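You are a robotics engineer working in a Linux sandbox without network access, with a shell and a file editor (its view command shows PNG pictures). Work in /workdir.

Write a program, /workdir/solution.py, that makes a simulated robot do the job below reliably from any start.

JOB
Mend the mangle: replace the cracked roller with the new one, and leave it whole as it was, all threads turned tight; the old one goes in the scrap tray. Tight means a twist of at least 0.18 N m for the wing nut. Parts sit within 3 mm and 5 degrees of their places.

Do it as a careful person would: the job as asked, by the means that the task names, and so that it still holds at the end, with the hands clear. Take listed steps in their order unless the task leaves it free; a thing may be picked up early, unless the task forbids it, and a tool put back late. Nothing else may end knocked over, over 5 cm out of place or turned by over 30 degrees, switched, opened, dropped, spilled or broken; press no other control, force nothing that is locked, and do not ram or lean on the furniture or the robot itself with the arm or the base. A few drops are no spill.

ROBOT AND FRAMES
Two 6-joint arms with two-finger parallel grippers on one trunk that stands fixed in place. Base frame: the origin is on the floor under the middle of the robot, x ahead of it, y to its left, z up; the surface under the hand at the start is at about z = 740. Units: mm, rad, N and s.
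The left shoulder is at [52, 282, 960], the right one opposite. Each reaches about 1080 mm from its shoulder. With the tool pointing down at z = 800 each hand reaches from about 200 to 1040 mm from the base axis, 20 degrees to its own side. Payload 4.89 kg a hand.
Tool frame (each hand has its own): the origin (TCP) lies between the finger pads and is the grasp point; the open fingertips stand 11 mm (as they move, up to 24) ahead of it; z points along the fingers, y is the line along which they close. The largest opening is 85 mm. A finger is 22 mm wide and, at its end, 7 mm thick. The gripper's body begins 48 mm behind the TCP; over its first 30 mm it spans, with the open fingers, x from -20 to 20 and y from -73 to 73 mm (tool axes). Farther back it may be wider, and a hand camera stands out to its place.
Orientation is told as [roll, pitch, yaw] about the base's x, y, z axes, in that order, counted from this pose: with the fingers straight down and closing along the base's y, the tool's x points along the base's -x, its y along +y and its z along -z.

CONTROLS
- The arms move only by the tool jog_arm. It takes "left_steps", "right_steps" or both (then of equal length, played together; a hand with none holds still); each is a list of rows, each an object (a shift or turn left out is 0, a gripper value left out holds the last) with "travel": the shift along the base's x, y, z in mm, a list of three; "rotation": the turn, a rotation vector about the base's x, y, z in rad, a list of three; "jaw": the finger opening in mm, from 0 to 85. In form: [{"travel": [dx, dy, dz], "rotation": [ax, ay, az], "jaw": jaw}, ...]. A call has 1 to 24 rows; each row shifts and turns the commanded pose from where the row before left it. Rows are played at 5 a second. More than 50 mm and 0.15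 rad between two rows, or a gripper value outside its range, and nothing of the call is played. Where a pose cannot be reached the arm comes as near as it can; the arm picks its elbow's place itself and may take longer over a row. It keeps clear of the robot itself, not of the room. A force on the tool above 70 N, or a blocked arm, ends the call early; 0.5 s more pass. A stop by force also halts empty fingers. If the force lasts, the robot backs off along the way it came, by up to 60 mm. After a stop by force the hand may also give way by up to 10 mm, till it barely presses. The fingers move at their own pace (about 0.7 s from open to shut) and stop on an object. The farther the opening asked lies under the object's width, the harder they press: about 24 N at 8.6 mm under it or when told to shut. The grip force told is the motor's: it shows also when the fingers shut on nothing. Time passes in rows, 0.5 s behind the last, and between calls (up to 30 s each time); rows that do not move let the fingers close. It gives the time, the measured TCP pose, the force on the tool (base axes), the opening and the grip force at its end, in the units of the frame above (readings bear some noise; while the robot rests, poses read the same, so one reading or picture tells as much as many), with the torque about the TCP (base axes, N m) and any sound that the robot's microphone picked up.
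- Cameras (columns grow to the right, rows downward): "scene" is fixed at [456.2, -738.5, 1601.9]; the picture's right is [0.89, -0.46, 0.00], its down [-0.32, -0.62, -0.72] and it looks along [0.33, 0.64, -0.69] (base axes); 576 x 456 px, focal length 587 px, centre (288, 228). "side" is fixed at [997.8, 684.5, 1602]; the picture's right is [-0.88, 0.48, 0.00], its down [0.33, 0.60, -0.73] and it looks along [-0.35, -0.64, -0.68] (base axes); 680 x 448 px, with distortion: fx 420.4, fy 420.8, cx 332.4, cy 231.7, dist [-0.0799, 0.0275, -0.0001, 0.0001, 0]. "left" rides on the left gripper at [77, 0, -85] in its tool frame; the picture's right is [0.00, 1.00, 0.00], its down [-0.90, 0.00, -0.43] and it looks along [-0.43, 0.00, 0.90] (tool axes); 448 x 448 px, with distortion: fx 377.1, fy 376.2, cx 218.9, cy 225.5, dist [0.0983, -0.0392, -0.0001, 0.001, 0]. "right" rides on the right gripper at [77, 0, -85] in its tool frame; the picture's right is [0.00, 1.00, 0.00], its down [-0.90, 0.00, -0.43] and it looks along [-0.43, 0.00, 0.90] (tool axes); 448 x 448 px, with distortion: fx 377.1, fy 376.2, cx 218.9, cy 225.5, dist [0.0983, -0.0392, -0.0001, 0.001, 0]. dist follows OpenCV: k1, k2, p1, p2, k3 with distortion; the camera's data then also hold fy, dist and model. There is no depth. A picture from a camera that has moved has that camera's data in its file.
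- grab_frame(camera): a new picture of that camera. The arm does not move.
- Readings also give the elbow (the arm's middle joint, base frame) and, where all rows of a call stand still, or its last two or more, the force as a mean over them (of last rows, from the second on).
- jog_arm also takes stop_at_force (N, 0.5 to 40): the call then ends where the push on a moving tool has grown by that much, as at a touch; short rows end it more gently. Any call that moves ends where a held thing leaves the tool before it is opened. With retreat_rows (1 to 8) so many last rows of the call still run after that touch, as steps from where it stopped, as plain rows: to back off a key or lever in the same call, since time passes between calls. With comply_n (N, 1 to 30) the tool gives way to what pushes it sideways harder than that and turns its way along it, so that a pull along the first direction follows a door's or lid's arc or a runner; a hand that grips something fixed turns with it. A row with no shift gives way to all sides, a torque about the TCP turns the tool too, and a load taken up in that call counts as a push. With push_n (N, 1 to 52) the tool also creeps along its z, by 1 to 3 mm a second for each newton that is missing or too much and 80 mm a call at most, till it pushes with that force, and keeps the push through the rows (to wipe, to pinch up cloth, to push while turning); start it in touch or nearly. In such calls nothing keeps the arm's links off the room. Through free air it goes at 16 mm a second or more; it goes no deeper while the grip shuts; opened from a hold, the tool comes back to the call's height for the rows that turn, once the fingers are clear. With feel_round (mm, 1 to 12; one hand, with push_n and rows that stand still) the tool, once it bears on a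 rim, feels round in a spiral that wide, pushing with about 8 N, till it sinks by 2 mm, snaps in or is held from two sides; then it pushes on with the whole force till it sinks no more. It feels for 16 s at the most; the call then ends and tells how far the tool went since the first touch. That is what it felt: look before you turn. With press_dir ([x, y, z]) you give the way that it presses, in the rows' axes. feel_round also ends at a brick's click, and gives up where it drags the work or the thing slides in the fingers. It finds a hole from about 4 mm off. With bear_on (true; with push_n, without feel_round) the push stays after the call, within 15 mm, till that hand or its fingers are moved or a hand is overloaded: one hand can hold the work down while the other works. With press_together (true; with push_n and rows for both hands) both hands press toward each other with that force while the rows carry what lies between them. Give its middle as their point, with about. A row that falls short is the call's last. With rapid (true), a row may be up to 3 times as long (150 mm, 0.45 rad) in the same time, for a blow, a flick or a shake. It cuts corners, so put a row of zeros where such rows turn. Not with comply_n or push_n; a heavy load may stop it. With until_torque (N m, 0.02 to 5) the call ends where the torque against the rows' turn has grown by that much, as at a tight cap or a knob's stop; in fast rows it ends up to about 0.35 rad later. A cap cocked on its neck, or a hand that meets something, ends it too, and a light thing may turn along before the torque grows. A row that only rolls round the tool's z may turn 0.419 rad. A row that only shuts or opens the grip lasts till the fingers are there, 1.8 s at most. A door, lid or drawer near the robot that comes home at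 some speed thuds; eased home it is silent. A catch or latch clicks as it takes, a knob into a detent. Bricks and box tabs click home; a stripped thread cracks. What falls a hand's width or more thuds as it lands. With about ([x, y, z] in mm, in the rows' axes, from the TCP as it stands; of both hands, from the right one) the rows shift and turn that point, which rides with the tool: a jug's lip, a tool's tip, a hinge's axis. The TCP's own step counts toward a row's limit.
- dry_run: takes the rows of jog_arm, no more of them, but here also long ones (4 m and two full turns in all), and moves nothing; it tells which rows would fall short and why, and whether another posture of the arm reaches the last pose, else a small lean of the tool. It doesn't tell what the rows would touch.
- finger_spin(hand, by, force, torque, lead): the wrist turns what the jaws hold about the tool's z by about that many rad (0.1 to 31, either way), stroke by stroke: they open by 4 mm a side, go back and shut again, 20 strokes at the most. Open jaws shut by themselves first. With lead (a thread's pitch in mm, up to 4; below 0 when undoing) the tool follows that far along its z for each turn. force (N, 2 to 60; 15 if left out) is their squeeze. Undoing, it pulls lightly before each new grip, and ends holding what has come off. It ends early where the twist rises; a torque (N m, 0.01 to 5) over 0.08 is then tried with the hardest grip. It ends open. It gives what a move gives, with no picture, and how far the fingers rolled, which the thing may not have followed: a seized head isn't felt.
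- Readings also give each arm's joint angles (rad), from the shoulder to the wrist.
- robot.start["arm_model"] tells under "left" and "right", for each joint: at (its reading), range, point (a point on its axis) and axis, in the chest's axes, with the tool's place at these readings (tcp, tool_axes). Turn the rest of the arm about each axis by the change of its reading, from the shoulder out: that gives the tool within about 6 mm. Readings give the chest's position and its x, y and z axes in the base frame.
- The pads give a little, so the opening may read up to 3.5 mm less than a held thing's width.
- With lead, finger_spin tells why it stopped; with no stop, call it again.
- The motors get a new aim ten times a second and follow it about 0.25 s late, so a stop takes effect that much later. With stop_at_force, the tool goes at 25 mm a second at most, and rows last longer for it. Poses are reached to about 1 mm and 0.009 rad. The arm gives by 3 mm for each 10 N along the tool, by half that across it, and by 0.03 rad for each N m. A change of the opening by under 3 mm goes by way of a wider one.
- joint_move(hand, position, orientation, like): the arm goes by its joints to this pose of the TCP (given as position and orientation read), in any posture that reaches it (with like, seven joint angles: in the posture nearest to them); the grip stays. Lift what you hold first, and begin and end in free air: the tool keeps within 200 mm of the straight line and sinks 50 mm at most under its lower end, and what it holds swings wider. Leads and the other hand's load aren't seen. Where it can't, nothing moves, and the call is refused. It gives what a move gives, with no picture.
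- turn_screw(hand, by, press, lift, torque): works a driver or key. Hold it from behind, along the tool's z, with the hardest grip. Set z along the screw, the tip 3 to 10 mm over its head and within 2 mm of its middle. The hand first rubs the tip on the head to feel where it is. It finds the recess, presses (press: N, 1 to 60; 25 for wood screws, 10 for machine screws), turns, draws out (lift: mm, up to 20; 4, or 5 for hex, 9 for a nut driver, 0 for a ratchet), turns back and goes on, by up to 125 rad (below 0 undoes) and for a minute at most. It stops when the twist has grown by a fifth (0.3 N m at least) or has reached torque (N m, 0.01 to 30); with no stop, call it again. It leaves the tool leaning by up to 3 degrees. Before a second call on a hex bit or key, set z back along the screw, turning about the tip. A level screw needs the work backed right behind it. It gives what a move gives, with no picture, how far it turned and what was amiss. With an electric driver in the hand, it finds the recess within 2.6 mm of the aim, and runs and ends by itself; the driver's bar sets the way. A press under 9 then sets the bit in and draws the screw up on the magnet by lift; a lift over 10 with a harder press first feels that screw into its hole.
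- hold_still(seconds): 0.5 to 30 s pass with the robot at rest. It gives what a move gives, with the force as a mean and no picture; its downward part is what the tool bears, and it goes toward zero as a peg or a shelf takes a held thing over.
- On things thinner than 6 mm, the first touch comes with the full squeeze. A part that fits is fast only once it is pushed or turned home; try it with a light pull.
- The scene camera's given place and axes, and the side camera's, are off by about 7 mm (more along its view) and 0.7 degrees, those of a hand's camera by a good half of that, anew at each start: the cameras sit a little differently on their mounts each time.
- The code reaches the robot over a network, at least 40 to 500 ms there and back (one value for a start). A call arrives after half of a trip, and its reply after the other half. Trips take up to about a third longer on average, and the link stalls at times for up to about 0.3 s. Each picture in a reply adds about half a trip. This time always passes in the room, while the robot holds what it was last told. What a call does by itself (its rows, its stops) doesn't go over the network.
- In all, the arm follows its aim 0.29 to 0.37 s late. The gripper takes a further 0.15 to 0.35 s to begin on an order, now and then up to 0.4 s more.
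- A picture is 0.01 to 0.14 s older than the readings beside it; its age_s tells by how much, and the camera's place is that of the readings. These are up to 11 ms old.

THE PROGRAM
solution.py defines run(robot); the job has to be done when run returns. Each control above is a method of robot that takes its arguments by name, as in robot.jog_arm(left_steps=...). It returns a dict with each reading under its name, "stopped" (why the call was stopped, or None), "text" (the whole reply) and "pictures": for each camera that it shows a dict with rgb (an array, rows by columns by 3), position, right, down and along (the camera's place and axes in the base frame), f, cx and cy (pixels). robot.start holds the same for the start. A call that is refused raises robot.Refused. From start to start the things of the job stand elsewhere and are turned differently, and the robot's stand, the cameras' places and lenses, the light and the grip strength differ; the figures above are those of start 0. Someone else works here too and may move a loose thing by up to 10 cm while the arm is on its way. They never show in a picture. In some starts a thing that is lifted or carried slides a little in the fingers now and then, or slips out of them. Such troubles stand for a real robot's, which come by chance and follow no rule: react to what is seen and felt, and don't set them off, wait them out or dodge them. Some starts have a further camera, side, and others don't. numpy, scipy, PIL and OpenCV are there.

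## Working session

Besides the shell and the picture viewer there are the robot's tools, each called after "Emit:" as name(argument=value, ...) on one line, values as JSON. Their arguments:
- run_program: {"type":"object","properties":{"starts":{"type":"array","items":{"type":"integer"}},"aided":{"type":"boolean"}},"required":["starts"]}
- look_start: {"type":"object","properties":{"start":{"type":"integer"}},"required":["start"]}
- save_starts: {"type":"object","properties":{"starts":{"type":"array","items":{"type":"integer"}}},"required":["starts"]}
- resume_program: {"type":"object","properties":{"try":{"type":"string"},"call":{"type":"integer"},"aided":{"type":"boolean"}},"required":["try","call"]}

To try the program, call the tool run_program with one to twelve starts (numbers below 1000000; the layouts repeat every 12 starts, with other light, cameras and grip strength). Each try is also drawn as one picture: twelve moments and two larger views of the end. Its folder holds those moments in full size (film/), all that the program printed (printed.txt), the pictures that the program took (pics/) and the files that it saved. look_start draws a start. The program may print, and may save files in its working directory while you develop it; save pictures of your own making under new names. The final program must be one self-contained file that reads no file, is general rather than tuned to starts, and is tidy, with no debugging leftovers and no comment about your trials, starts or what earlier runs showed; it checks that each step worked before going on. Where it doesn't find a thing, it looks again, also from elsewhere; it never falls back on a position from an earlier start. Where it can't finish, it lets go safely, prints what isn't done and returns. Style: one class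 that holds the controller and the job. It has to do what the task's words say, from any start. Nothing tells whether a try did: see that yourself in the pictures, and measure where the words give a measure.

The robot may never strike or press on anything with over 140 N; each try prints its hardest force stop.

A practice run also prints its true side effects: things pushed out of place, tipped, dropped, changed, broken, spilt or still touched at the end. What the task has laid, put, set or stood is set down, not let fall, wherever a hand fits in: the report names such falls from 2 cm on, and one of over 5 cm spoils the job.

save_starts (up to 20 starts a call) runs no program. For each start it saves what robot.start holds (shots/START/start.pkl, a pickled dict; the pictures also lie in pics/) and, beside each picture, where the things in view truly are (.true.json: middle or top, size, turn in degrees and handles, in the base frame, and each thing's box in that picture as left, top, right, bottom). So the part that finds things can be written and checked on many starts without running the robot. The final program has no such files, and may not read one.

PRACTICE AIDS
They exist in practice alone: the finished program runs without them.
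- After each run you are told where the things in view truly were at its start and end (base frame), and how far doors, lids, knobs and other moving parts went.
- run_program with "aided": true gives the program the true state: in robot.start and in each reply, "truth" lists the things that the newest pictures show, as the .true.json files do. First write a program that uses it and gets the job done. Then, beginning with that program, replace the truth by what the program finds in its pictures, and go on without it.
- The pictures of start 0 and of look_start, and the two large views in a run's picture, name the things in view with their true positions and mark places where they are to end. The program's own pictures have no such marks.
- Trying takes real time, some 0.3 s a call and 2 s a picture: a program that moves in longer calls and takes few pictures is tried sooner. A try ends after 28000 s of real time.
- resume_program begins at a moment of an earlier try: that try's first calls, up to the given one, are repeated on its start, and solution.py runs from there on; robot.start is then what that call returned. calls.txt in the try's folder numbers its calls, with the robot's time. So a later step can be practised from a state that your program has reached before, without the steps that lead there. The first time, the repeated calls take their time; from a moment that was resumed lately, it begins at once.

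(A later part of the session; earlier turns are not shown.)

View /workdir/tmp/a.png

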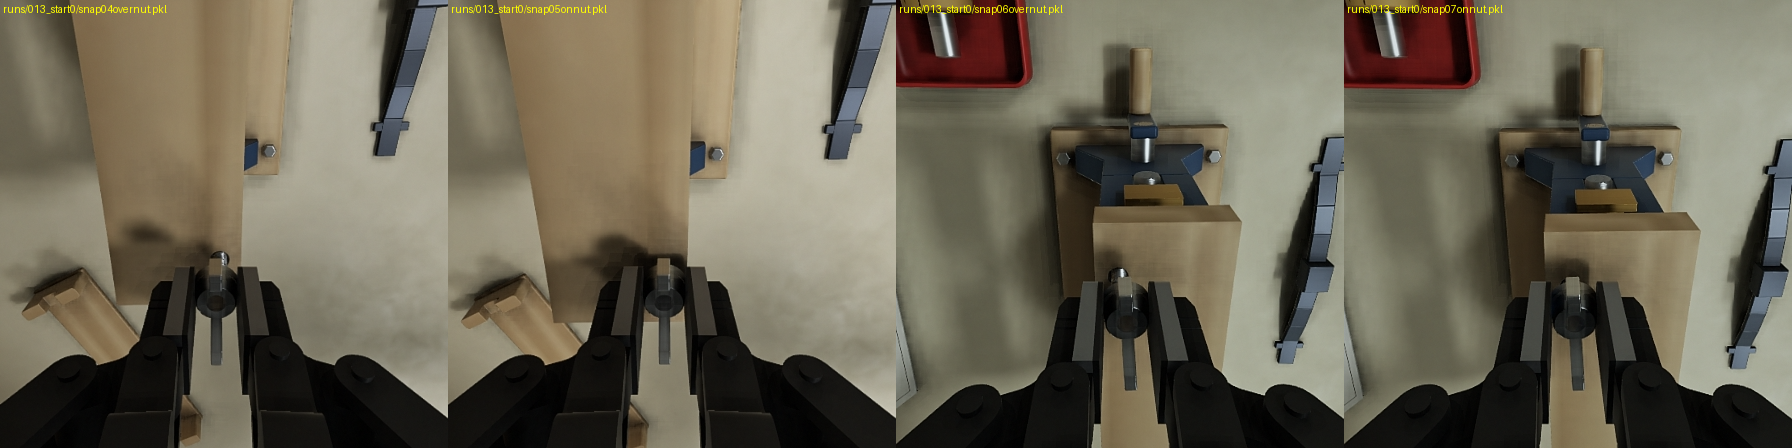

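Emit:
run_program(starts=[0,4,5,7,8,9,11,12,16,17,19,20], aided=true)

```text
start 0: the program ran to its end; ended at 577 s after 275 calls; force stops 0; side effects: none; picture: runs/014_start0/film.png
truly, at the start (base frame, mm): new roller middle [727.0, 363.0, 765.0], turned 6.0 degrees; bearing block middle [744.0, 112.0, 870.0], turned -90.0 degrees; bearing block middle [744.0, -112.0, 870.0], turned -90.0 degrees; leaf spring middle [744.0, 0.0, 902.0], turned -90.0 degrees; top bar middle [744.0, 0.0, 923.0], turned -90.0 degrees; wing nut middle [726.0, 112.0, 942.0], turned -90.0 degrees; wing nut middle [762.0, -112.0, 942.0], turned -90.0 degrees; cracked roller middle [744.0, 0.0, 843.0], turned -90.0 degrees; scrap top [874.0, -310.0, 744.0], turned -90.0 degrees
truly, at the end (base frame, mm): new roller middle [745.0, 0.0, 842.0], turned -90.0 degrees; bearing block middle [744.0, 111.0, 869.0], turned -90.0 degrees; bearing block middle [744.0, -112.0, 869.0], turned -90.0 degrees; leaf spring middle [744.0, 0.0, 901.0], turned -90.0 degrees; top bar middle [745.0, -1.0, 923.0], turned -90.0 degrees; wing nut middle [726.0, 112.0, 948.0], turned -90.0 degrees; wing nut middle [762.0, -112.0, 948.0], turned -90.0 degrees; cracked roller middle [877.0, -310.0, 765.0], turned -90.0 degrees; scrap top [874.0, -310.0, 744.0], turned -90.0 degrees; roller rest middle [829.0, 356.0, 757.0], turned -62.0 degrees; scrap tray middle [874.0, -310.0, 752.0], turned -90.0 degrees
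truly, parts that move: mangle crank turns from 0 (shut) to 360 (open) degrees: 0 at the start, 0 to 0 on the way, 0 at the end

start 4: the program ran to its end; ended at 555 s after 274 calls; force stops 0; side effects: none; picture: runs/014_start4/film.png
truly, at the start (base frame, mm): new roller middle [941.0, 333.0, 761.0], turned -80.0 degrees; bearing block middle [744.0, 62.0, 870.0], turned -90.0 degrees; bearing block middle [744.0, -162.0, 870.0], turned -90.0 degrees; leaf spring middle [744.0, -50.0, 902.0], turned -90.0 degrees; top bar middle [744.0, -50.0, 923.0], turned -90.0 degrees; wing nut middle [726.0, 62.0, 942.0], turned -90.0 degrees; wing nut middle [762.0, -162.0, 942.0], turned -90.0 degrees; cracked roller middle [744.0, -50.0, 843.0], turned -90.0 degrees; scrap top [874.0, -360.0, 744.0], turned -90.0 degrees; mangle crank middle [744.0, -59.0, 798.0], turned to 0.0 degrees (shut 0.0, open 360.0)
truly, at the end (base frame, mm): new roller middle [744.0, -50.0, 842.0], turned -90.0 degrees; bearing block middle [744.0, 62.0, 869.0], turned -90.0 degrees; bearing block middle [744.0, -162.0, 869.0], turned -91.0 degrees; leaf spring middle [745.0, -49.0, 901.0], turned -90.0 degrees; top bar middle [744.0, -50.0, 923.0], turned -90.0 degrees; wing nut middle [726.0, 61.0, 948.0], turned -84.0 degrees; wing nut middle [762.0, -162.0, 948.0], turned -90.0 degrees; cracked roller middle [875.0, -359.0, 765.0], turned -90.0 degrees; scrap top [874.0, -360.0, 744.0], turned -90.0 degrees; roller rest middle [874.0, 260.0, 757.0], turned -90.0 degrees
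truly, parts that move: mangle crank turns from 0 (shut) to 360 (open) degrees: 0 at the start, 0 to 0 on the way, 0 at the end

start 5: the program ran to its end; ended at 596 s after 260 calls; force stops 0; side effects: none; picture: runs/014_start5/film.png
truly, at the start (base frame, mm): new roller middle [850.0, 205.0, 761.0], turned -111.0 degrees; bearing block middle [694.0, 262.0, 870.0], turned -90.0 degrees; bearing block middle [694.0, 38.0, 870.0], turned -90.0 degrees; leaf spring middle [694.0, 150.0, 902.0], turned -90.0 degrees; top bar middle [694.0, 150.0, 923.0], turned -90.0 degrees; wing nut middle [676.0, 262.0, 942.0], turned -90.0 degrees; wing nut middle [712.0, 38.0, 942.0], turned -90.0 degrees; cracked roller middle [694.0, 150.0, 843.0], turned -90.0 degrees; scrap top [824.0, -160.0, 744.0], turned -90.0 degrees
truly, at the end (base frame, mm): new roller middle [694.0, 151.0, 843.0], turned -90.0 degrees; bearing block middle [694.0, 262.0, 870.0], turned -90.0 degrees; bearing block middle [694.0, 38.0, 870.0], turned -90.0 degrees; leaf spring middle [695.0, 150.0, 902.0], turned -90.0 degrees; top bar middle [694.0, 150.0, 923.0], turned -90.0 degrees; wing nut middle [681.0, 262.0, 952.0], turned -90.0 degrees; wing nut middle [716.0, 43.0, 951.0], turned -88.0 degrees; cracked roller middle [828.0, -161.0, 764.0], turned -90.0 degrees; scrap top [824.0, -160.0, 744.0], turned -90.0 degrees; roller rest middle [824.0, 460.0, 757.0], turned -90.0 degrees; scrap tray middle [824.0, -160.0, 752.0], turned -90.0 degrees
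truly, parts that move: mangle crank turns from 0 (shut) to 360 (open) degrees: 0 at the start, 0 to 0 on the way, 0 at the end

start 7: the program ran to its end; ended at 457 s after 213 calls; force stops 2, the hardest at 70 N; side effects: none; picture: runs/014_start7/film.png
truly, at the start (base frame, mm): new roller middle [754.0, 267.0, 761.0], turned 60.0 degrees; bearing block middle [594.0, 262.0, 870.0], turned -90.0 degrees; bearing block middle [594.0, 38.0, 870.0], turned -90.0 degrees; leaf spring middle [594.0, 150.0, 902.0], turned -90.0 degrees; top bar middle [594.0, 150.0, 923.0], turned -90.0 degrees; wing nut middle [576.0, 262.0, 942.0], turned -90.0 degrees; wing nut middle [612.0, 38.0, 942.0], turned -90.0 degrees; cracked roller middle [594.0, 150.0, 843.0], turned -90.0 degrees; scrap top [724.0, -160.0, 744.0], turned -90.0 degrees; mangle crank middle [594.0, 141.0, 798.0], turned to 0.0 degrees (shut 0.0, open 360.0)
truly, at the end (base frame, mm): new roller middle [692.0, 203.0, 761.0], turned 88.0 degrees; bearing block middle [594.0, 262.0, 870.0], turned -90.0 degrees; bearing block middle [594.0, 38.0, 870.0], turned -90.0 degrees; leaf spring middle [594.0, 150.0, 902.0], turned -90.0 degrees; top bar middle [595.0, 149.0, 923.0], turned -90.0 degrees; wing nut middle [314.0, 231.0, 751.0], turned -128.0 degrees; wing nut middle [612.0, 38.0, 948.0], turned -90.0 degrees; cracked roller middle [594.0, 150.0, 843.0], turned -90.0 degrees; scrap top [724.0, -160.0, 744.0], turned -90.0 degrees; roller rest middle [724.0, 460.0, 757.0], turned -90.0 degrees; scrap tray middle [724.0, -160.0, 752.0], turned -90.0 degrees
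truly, parts that move: mangle crank turns from 0 (shut) to 360 (open) degrees: 0 at the start, 0 to 0 on the way, 0 at the end

start 8: the program ran to its end; ended at 503 s after 260 calls; force stops 0; side effects: none; picture: runs/014_start8/film.png
truly, at the start (base frame, mm): new roller middle [692.0, 486.0, 761.0], turned -32.0 degrees; bearing block middle [694.0, 262.0, 870.0], turned -90.0 degrees; bearing block middle [694.0, 38.0, 870.0], turned -90.0 degrees; leaf spring middle [694.0, 150.0, 902.0], turned -90.0 degrees; top bar middle [694.0, 150.0, 923.0], turned -90.0 degrees; wing nut middle [676.0, 262.0, 942.0], turned -90.0 degrees; wing nut middle [712.0, 38.0, 942.0], turned -90.0 degrees; cracked roller middle [694.0, 150.0, 843.0], turned -90.0 degrees; scrap top [824.0, -160.0, 744.0], turned -90.0 degrees
truly, at the end (base frame, mm): new roller middle [693.0, 149.0, 842.0], turned -90.0 degrees; bearing block middle [694.0, 262.0, 869.0], turned -90.0 degrees; bearing block middle [694.0, 38.0, 869.0], turned -90.0 degrees; leaf spring middle [695.0, 150.0, 901.0], turned -90.0 degrees; top bar middle [694.0, 151.0, 923.0], turned -90.0 degrees; wing nut middle [676.0, 262.0, 948.0], turned -90.0 degrees; wing nut middle [712.0, 38.0, 948.0], turned -90.0 degrees; cracked roller middle [827.0, -160.0, 765.0], turned -90.0 degrees; scrap top [824.0, -160.0, 744.0], turned -90.0 degrees; roller rest middle [824.0, 460.0, 757.0], turned -90.0 degrees
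truly, parts that move: mangle crank turns from 0 (shut) to 360 (open) degrees: 0 at the start, 0 to 0 on the way, 0 at the end

start 9: the program ran to its end; ended at 547 s after 289 calls; force stops 0; side effects: none; picture: runs/014_start9/film.png
truly, at the start (base frame, mm): new roller middle [776.0, 452.0, 764.0], turned -166.0 degrees; bearing block middle [744.0, 262.0, 870.0], turned -90.0 degrees; bearing block middle [744.0, 38.0, 870.0], turned -90.0 degrees; leaf spring middle [744.0, 150.0, 902.0], turned -90.0 degrees; top bar middle [744.0, 150.0, 923.0], turned -90.0 degrees; wing nut middle [726.0, 262.0, 942.0], turned -90.0 degrees; wing nut middle [762.0, 38.0, 942.0], turned -90.0 degrees; cracked roller middle [744.0, 150.0, 843.0], turned -90.0 degrees; scrap top [874.0, -160.0, 744.0], turned -90.0 degrees
truly, at the end (base frame, mm): new roller middle [743.0, 151.0, 842.0], turned 90.0 degrees; bearing block middle [744.0, 262.0, 869.0], turned -90.0 degrees; bearing block middle [975.0, 12.0, 759.0], turned 174.0 degrees; leaf spring middle [744.0, 150.0, 889.0], turned -90.0 degrees; top bar middle [744.0, 149.0, 923.0], turned -90.0 degrees; wing nut middle [726.0, 262.0, 948.0], turned -89.0 degrees; wing nut middle [762.0, 38.0, 948.0], turned -91.0 degrees; cracked roller middle [874.0, -160.0, 765.0], turned -90.0 degrees; scrap top [874.0, -161.0, 744.0], turned -90.0 degrees; scrap tray middle [874.0, -161.0, 752.0], turned -90.0 degrees
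truly, parts that move: mangle crank turns from 0 (shut) to 360 (open) degrees: 0 at the start, 0 to 0 on the way, -0 at the end

start 11: the program ran to its end; ended at 535 s after 291 calls; force stops 0; side effects: none; picture: runs/014_start11/film.png
truly, at the start (base frame, mm): new roller middle [817.0, 290.0, 760.0], turned 93.0 degrees; bearing block middle [744.0, 162.0, 870.0], turned -90.0 degrees; bearing block middle [744.0, -62.0, 870.0], turned -90.0 degrees; leaf spring middle [744.0, 50.0, 902.0], turned -90.0 degrees; top bar middle [744.0, 50.0, 923.0], turned -90.0 degrees; wing nut middle [726.0, 162.0, 942.0], turned -90.0 degrees; wing nut middle [762.0, -62.0, 942.0], turned -90.0 degrees; cracked roller middle [744.0, 50.0, 843.0], turned -90.0 degrees; scrap top [874.0, -260.0, 744.0], turned -90.0 degrees
truly, at the end (base frame, mm): new roller middle [745.0, 49.0, 842.0], turned 90.0 degrees; bearing block middle [745.0, 162.0, 869.0], turned -90.0 degrees; bearing block middle [744.0, -62.0, 869.0], turned -90.0 degrees; leaf spring middle [745.0, 49.0, 901.0], turned -90.0 degrees; top bar middle [743.0, 51.0, 923.0], turned -90.0 degrees; wing nut middle [726.0, 162.0, 948.0], turned -85.0 degrees; wing nut middle [762.0, -62.0, 948.0], turned -90.0 degrees; cracked roller middle [872.0, -259.0, 765.0], turned -90.0 degrees; scrap top [874.0, -260.0, 744.0], turned -90.0 degrees; roller rest middle [874.0, 360.0, 757.0], turned -90.0 degrees; scrap tray middle [874.0, -260.0, 752.0], turned -90.0 degrees
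truly, parts that move: mangle crank turns from 0 (shut) to 360 (open) degrees: 0 at the start, 0 to 0 on the way, 0 at the end

start 12: the program ran to its end; ended at 482 s after 262 calls; force stops 0; side effects: none; picture: runs/014_start12/film.png
truly, at the start (base frame, mm): new roller middle [727.0, 363.0, 765.0], turned 6.0 degrees; bearing block middle [744.0, 112.0, 870.0], turned -90.0 degrees; bearing block middle [744.0, -112.0, 870.0], turned -90.0 degrees; leaf spring middle [744.0, 0.0, 902.0], turned -90.0 degrees; top bar middle [744.0, 0.0, 923.0], turned -90.0 degrees; wing nut middle [726.0, 112.0, 942.0], turned -90.0 degrees; wing nut middle [762.0, -112.0, 942.0], turned -90.0 degrees; cracked roller middle [744.0, 0.0, 843.0], turned -90.0 degrees; scrap top [874.0, -310.0, 744.0], turned -90.0 degrees
truly, at the end (base frame, mm): new roller middle [743.0, 0.0, 842.0], turned -90.0 degrees; bearing block middle [744.0, 111.0, 869.0], turned -90.0 degrees; bearing block middle [531.0, -240.0, 755.0], turned -95.0 degrees; leaf spring middle [744.0, 0.0, 889.0], turned -90.0 degrees; top bar middle [743.0, 0.0, 923.0], turned -90.0 degrees; wing nut middle [614.0, -9.0, 747.0], turned 135.0 degrees; wing nut middle [762.0, -112.0, 948.0], turned -90.0 degrees; cracked roller middle [867.0, -310.0, 765.0], turned -90.0 degrees; scrap top [874.0, -310.0, 744.0], turned -90.0 degrees; roller rest middle [829.0, 356.0, 757.0], turned -62.0 degrees; scrap tray middle [874.0, -310.0, 752.0], turned -90.0 degrees
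truly, parts that move: mangle crank turns from 0 (shut) to 360 (open) degrees: 0 at the start, 0 to 0 on the way, 0 at the end

start 16: the program ran to its end; ended at 541 s after 259 calls; force stops 0; side effects: mg roller on the floor; picture: runs/014_start16/film.png
truly, at the start (base frame, mm): new roller middle [941.0, 333.0, 761.0], turned -80.0 degrees; bearing block middle [744.0, 62.0, 870.0], turned -90.0 degrees; bearing block middle [744.0, -162.0, 870.0], turned -90.0 degrees; leaf spring middle [744.0, -50.0, 902.0], turned -90.0 degrees; top bar middle [744.0, -50.0, 923.0], turned -90.0 degrees; wing nut middle [726.0, 62.0, 942.0], turned -90.0 degrees; wing nut middle [762.0, -162.0, 942.0], turned -90.0 degrees; cracked roller middle [744.0, -50.0, 843.0], turned -90.0 degrees; scrap top [874.0, -360.0, 744.0], turned -90.0 degrees; mangle crank middle [744.0, -59.0, 798.0], turned to 0.0 degrees (shut 0.0, open 360.0)
truly, at the end (base frame, mm): new roller middle [-292.0, -238.0, 21.0], turned -176.0 degrees; bearing block middle [744.0, 62.0, 854.0], turned -90.0 degrees; bearing block middle [743.0, -162.0, 854.0], turned -90.0 degrees; leaf spring middle [743.0, -50.0, 886.0], turned -90.0 degrees; top bar middle [744.0, -49.0, 923.0], turned -90.0 degrees; wing nut middle [568.0, 206.0, 747.0], turned 43.0 degrees; wing nut middle [762.0, -162.0, 948.0], turned -90.0 degrees; cracked roller middle [867.0, -360.0, 765.0], turned -90.0 degrees; scrap top [874.0, -360.0, 744.0], turned -90.0 degrees; roller rest middle [873.0, 260.0, 757.0], turned -89.0 degrees; scrap tray middle [874.0, -360.0, 752.0], turned -90.0 degrees
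truly, parts that move: mangle crank turns from 0 (shut) to 360 (open) degrees: 0 at the start, 0 to 0 on the way, 0 at the end

start 17: the program ran to its end; ended at 456 s after 230 calls; force stops 2, the hardest at 71 N; side effects: none; picture: runs/014_start17/film.png
truly, at the start (base frame, mm): new roller middle [850.0, 205.0, 761.0], turned -111.0 degrees; bearing block middle [694.0, 262.0, 870.0], turned -90.0 degrees; bearing block middle [694.0, 38.0, 870.0], turned -90.0 degrees; leaf spring middle [694.0, 150.0, 902.0], turned -90.0 degrees; top bar middle [694.0, 150.0, 923.0], turned -90.0 degrees; wing nut middle [676.0, 262.0, 942.0], turned -90.0 degrees; wing nut middle [712.0, 38.0, 942.0], turned -90.0 degrees; cracked roller middle [694.0, 150.0, 843.0], turned -90.0 degrees; scrap top [824.0, -160.0, 744.0], turned -90.0 degrees
truly, at the end (base frame, mm): new roller middle [896.0, 131.0, 761.0], turned -114.0 degrees; bearing block middle [694.0, 262.0, 854.0], turned -90.0 degrees; bearing block middle [694.0, 38.0, 854.0], turned -91.0 degrees; leaf spring middle [694.0, 145.0, 881.0], turned -90.0 degrees; top bar middle [585.0, 328.0, 911.0], turned 135.0 degrees; wing nut middle [676.0, 262.0, 948.0], turned -179.0 degrees; wing nut middle [712.0, 38.0, 948.0], turned -89.0 degrees; cracked roller middle [832.0, -169.0, 769.0], turned -93.0 degrees; scrap top [816.0, -137.0, 744.0], turned -88.0 degrees; scrap tray middle [816.0, -137.0, 752.0], turned -88.0 degrees; roller rest middle [824.0, 460.0, 757.0], turned -90.0 degrees
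truly, parts that move: mangle crank turns from 0 (shut) to 360 (open) degrees: 0 at the start, -0.9 to 0 on the way, -0.9 at the end

start 19: the program ran to its end; ended at 525 s after 278 calls; force stops 3, the hardest at 95 N; side effects: none; picture: runs/014_start19/film.png
truly, at the start (base frame, mm): new roller middle [754.0, 267.0, 761.0], turned 60.0 degrees; bearing block middle [594.0, 262.0, 870.0], turned -90.0 degrees; bearing block middle [594.0, 38.0, 870.0], turned -90.0 degrees; top bar middle [594.0, 150.0, 923.0], turned -90.0 degrees; wing nut middle [576.0, 262.0, 942.0], turned -90.0 degrees; wing nut middle [612.0, 38.0, 942.0], turned -90.0 degrees; cracked roller middle [594.0, 150.0, 843.0], turned -90.0 degrees; scrap top [724.0, -160.0, 744.0], turned -90.0 degrees; mangle crank middle [594.0, 141.0, 798.0], turned to 0.0 degrees (shut 0.0, open 360.0)
truly, at the end (base frame, mm): new roller middle [594.0, 150.0, 842.0], turned 90.0 degrees; bearing block middle [684.0, 219.0, 754.0], turned -129.0 degrees; bearing block middle [385.0, -75.0, 755.0], turned -90.0 degrees; leaf spring middle [594.0, 151.0, 876.0], turned -90.0 degrees; top bar middle [594.0, 150.0, 923.0], turned -90.0 degrees; wing nut middle [576.0, 262.0, 948.0], turned 91.0 degrees; wing nut middle [612.0, 38.0, 948.0], turned 90.0 degrees; cracked roller middle [727.0, -160.0, 765.0], turned -90.0 degrees; scrap top [724.0, -160.0, 744.0], turned -90.0 degrees; roller rest middle [724.0, 460.0, 757.0], turned -90.0 degrees; scrap tray middle [724.0, -160.0, 752.0], turned -90.0 degrees
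truly, parts that move: mangle crank turns from 0 (shut) to 360 (open) degrees: 0 at the start, 0 to 0 on the way, 0 at the end

start 20: the program ran to its end; ended at 437 s after 205 calls; force stops 0; side effects: none; picture: runs/014_start20/film.png
truly, at the start (base frame, mm): new roller middle [692.0, 486.0, 761.0], turned -32.0 degrees; bearing block middle [694.0, 262.0, 870.0], turned -90.0 degrees; bearing block middle [694.0, 38.0, 870.0], turned -90.0 degrees; leaf spring middle [694.0, 150.0, 902.0], turned -90.0 degrees; top bar middle [694.0, 150.0, 923.0], turned -90.0 degrees; wing nut middle [676.0, 262.0, 942.0], turned -90.0 degrees; wing nut middle [712.0, 38.0, 942.0], turned -90.0 degrees; cracked roller middle [694.0, 150.0, 843.0], turned -90.0 degrees; scrap top [824.0, -160.0, 744.0], turned -90.0 degrees
truly, at the end (base frame, mm): new roller middle [682.0, 153.0, 937.0], turned -96.0 degrees; bearing block middle [694.0, 262.0, 869.0], turned -90.0 degrees; bearing block middle [694.0, 38.0, 869.0], turned -90.0 degrees; leaf spring middle [693.0, 151.0, 902.0], turned -90.0 degrees; top bar middle [635.0, 121.0, 912.0], turned -57.0 degrees; wing nut middle [676.0, 262.0, 948.0], turned -86.0 degrees; wing nut middle [712.0, 38.0, 948.0], turned -71.0 degrees; cracked roller middle [695.0, 150.0, 843.0], turned -90.0 degrees; scrap top [824.0, -160.0, 744.0], turned -90.0 degrees; roller rest middle [824.0, 460.0, 757.0], turned -90.0 degrees; scrap tray middle [824.0, -160.0, 752.0], turned -90.0 degrees
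truly, parts that move: mangle crank turns from 0 (shut) to 360 (open) degrees: 0 at the start, 0 to 0 on the way, 0 at the end
```

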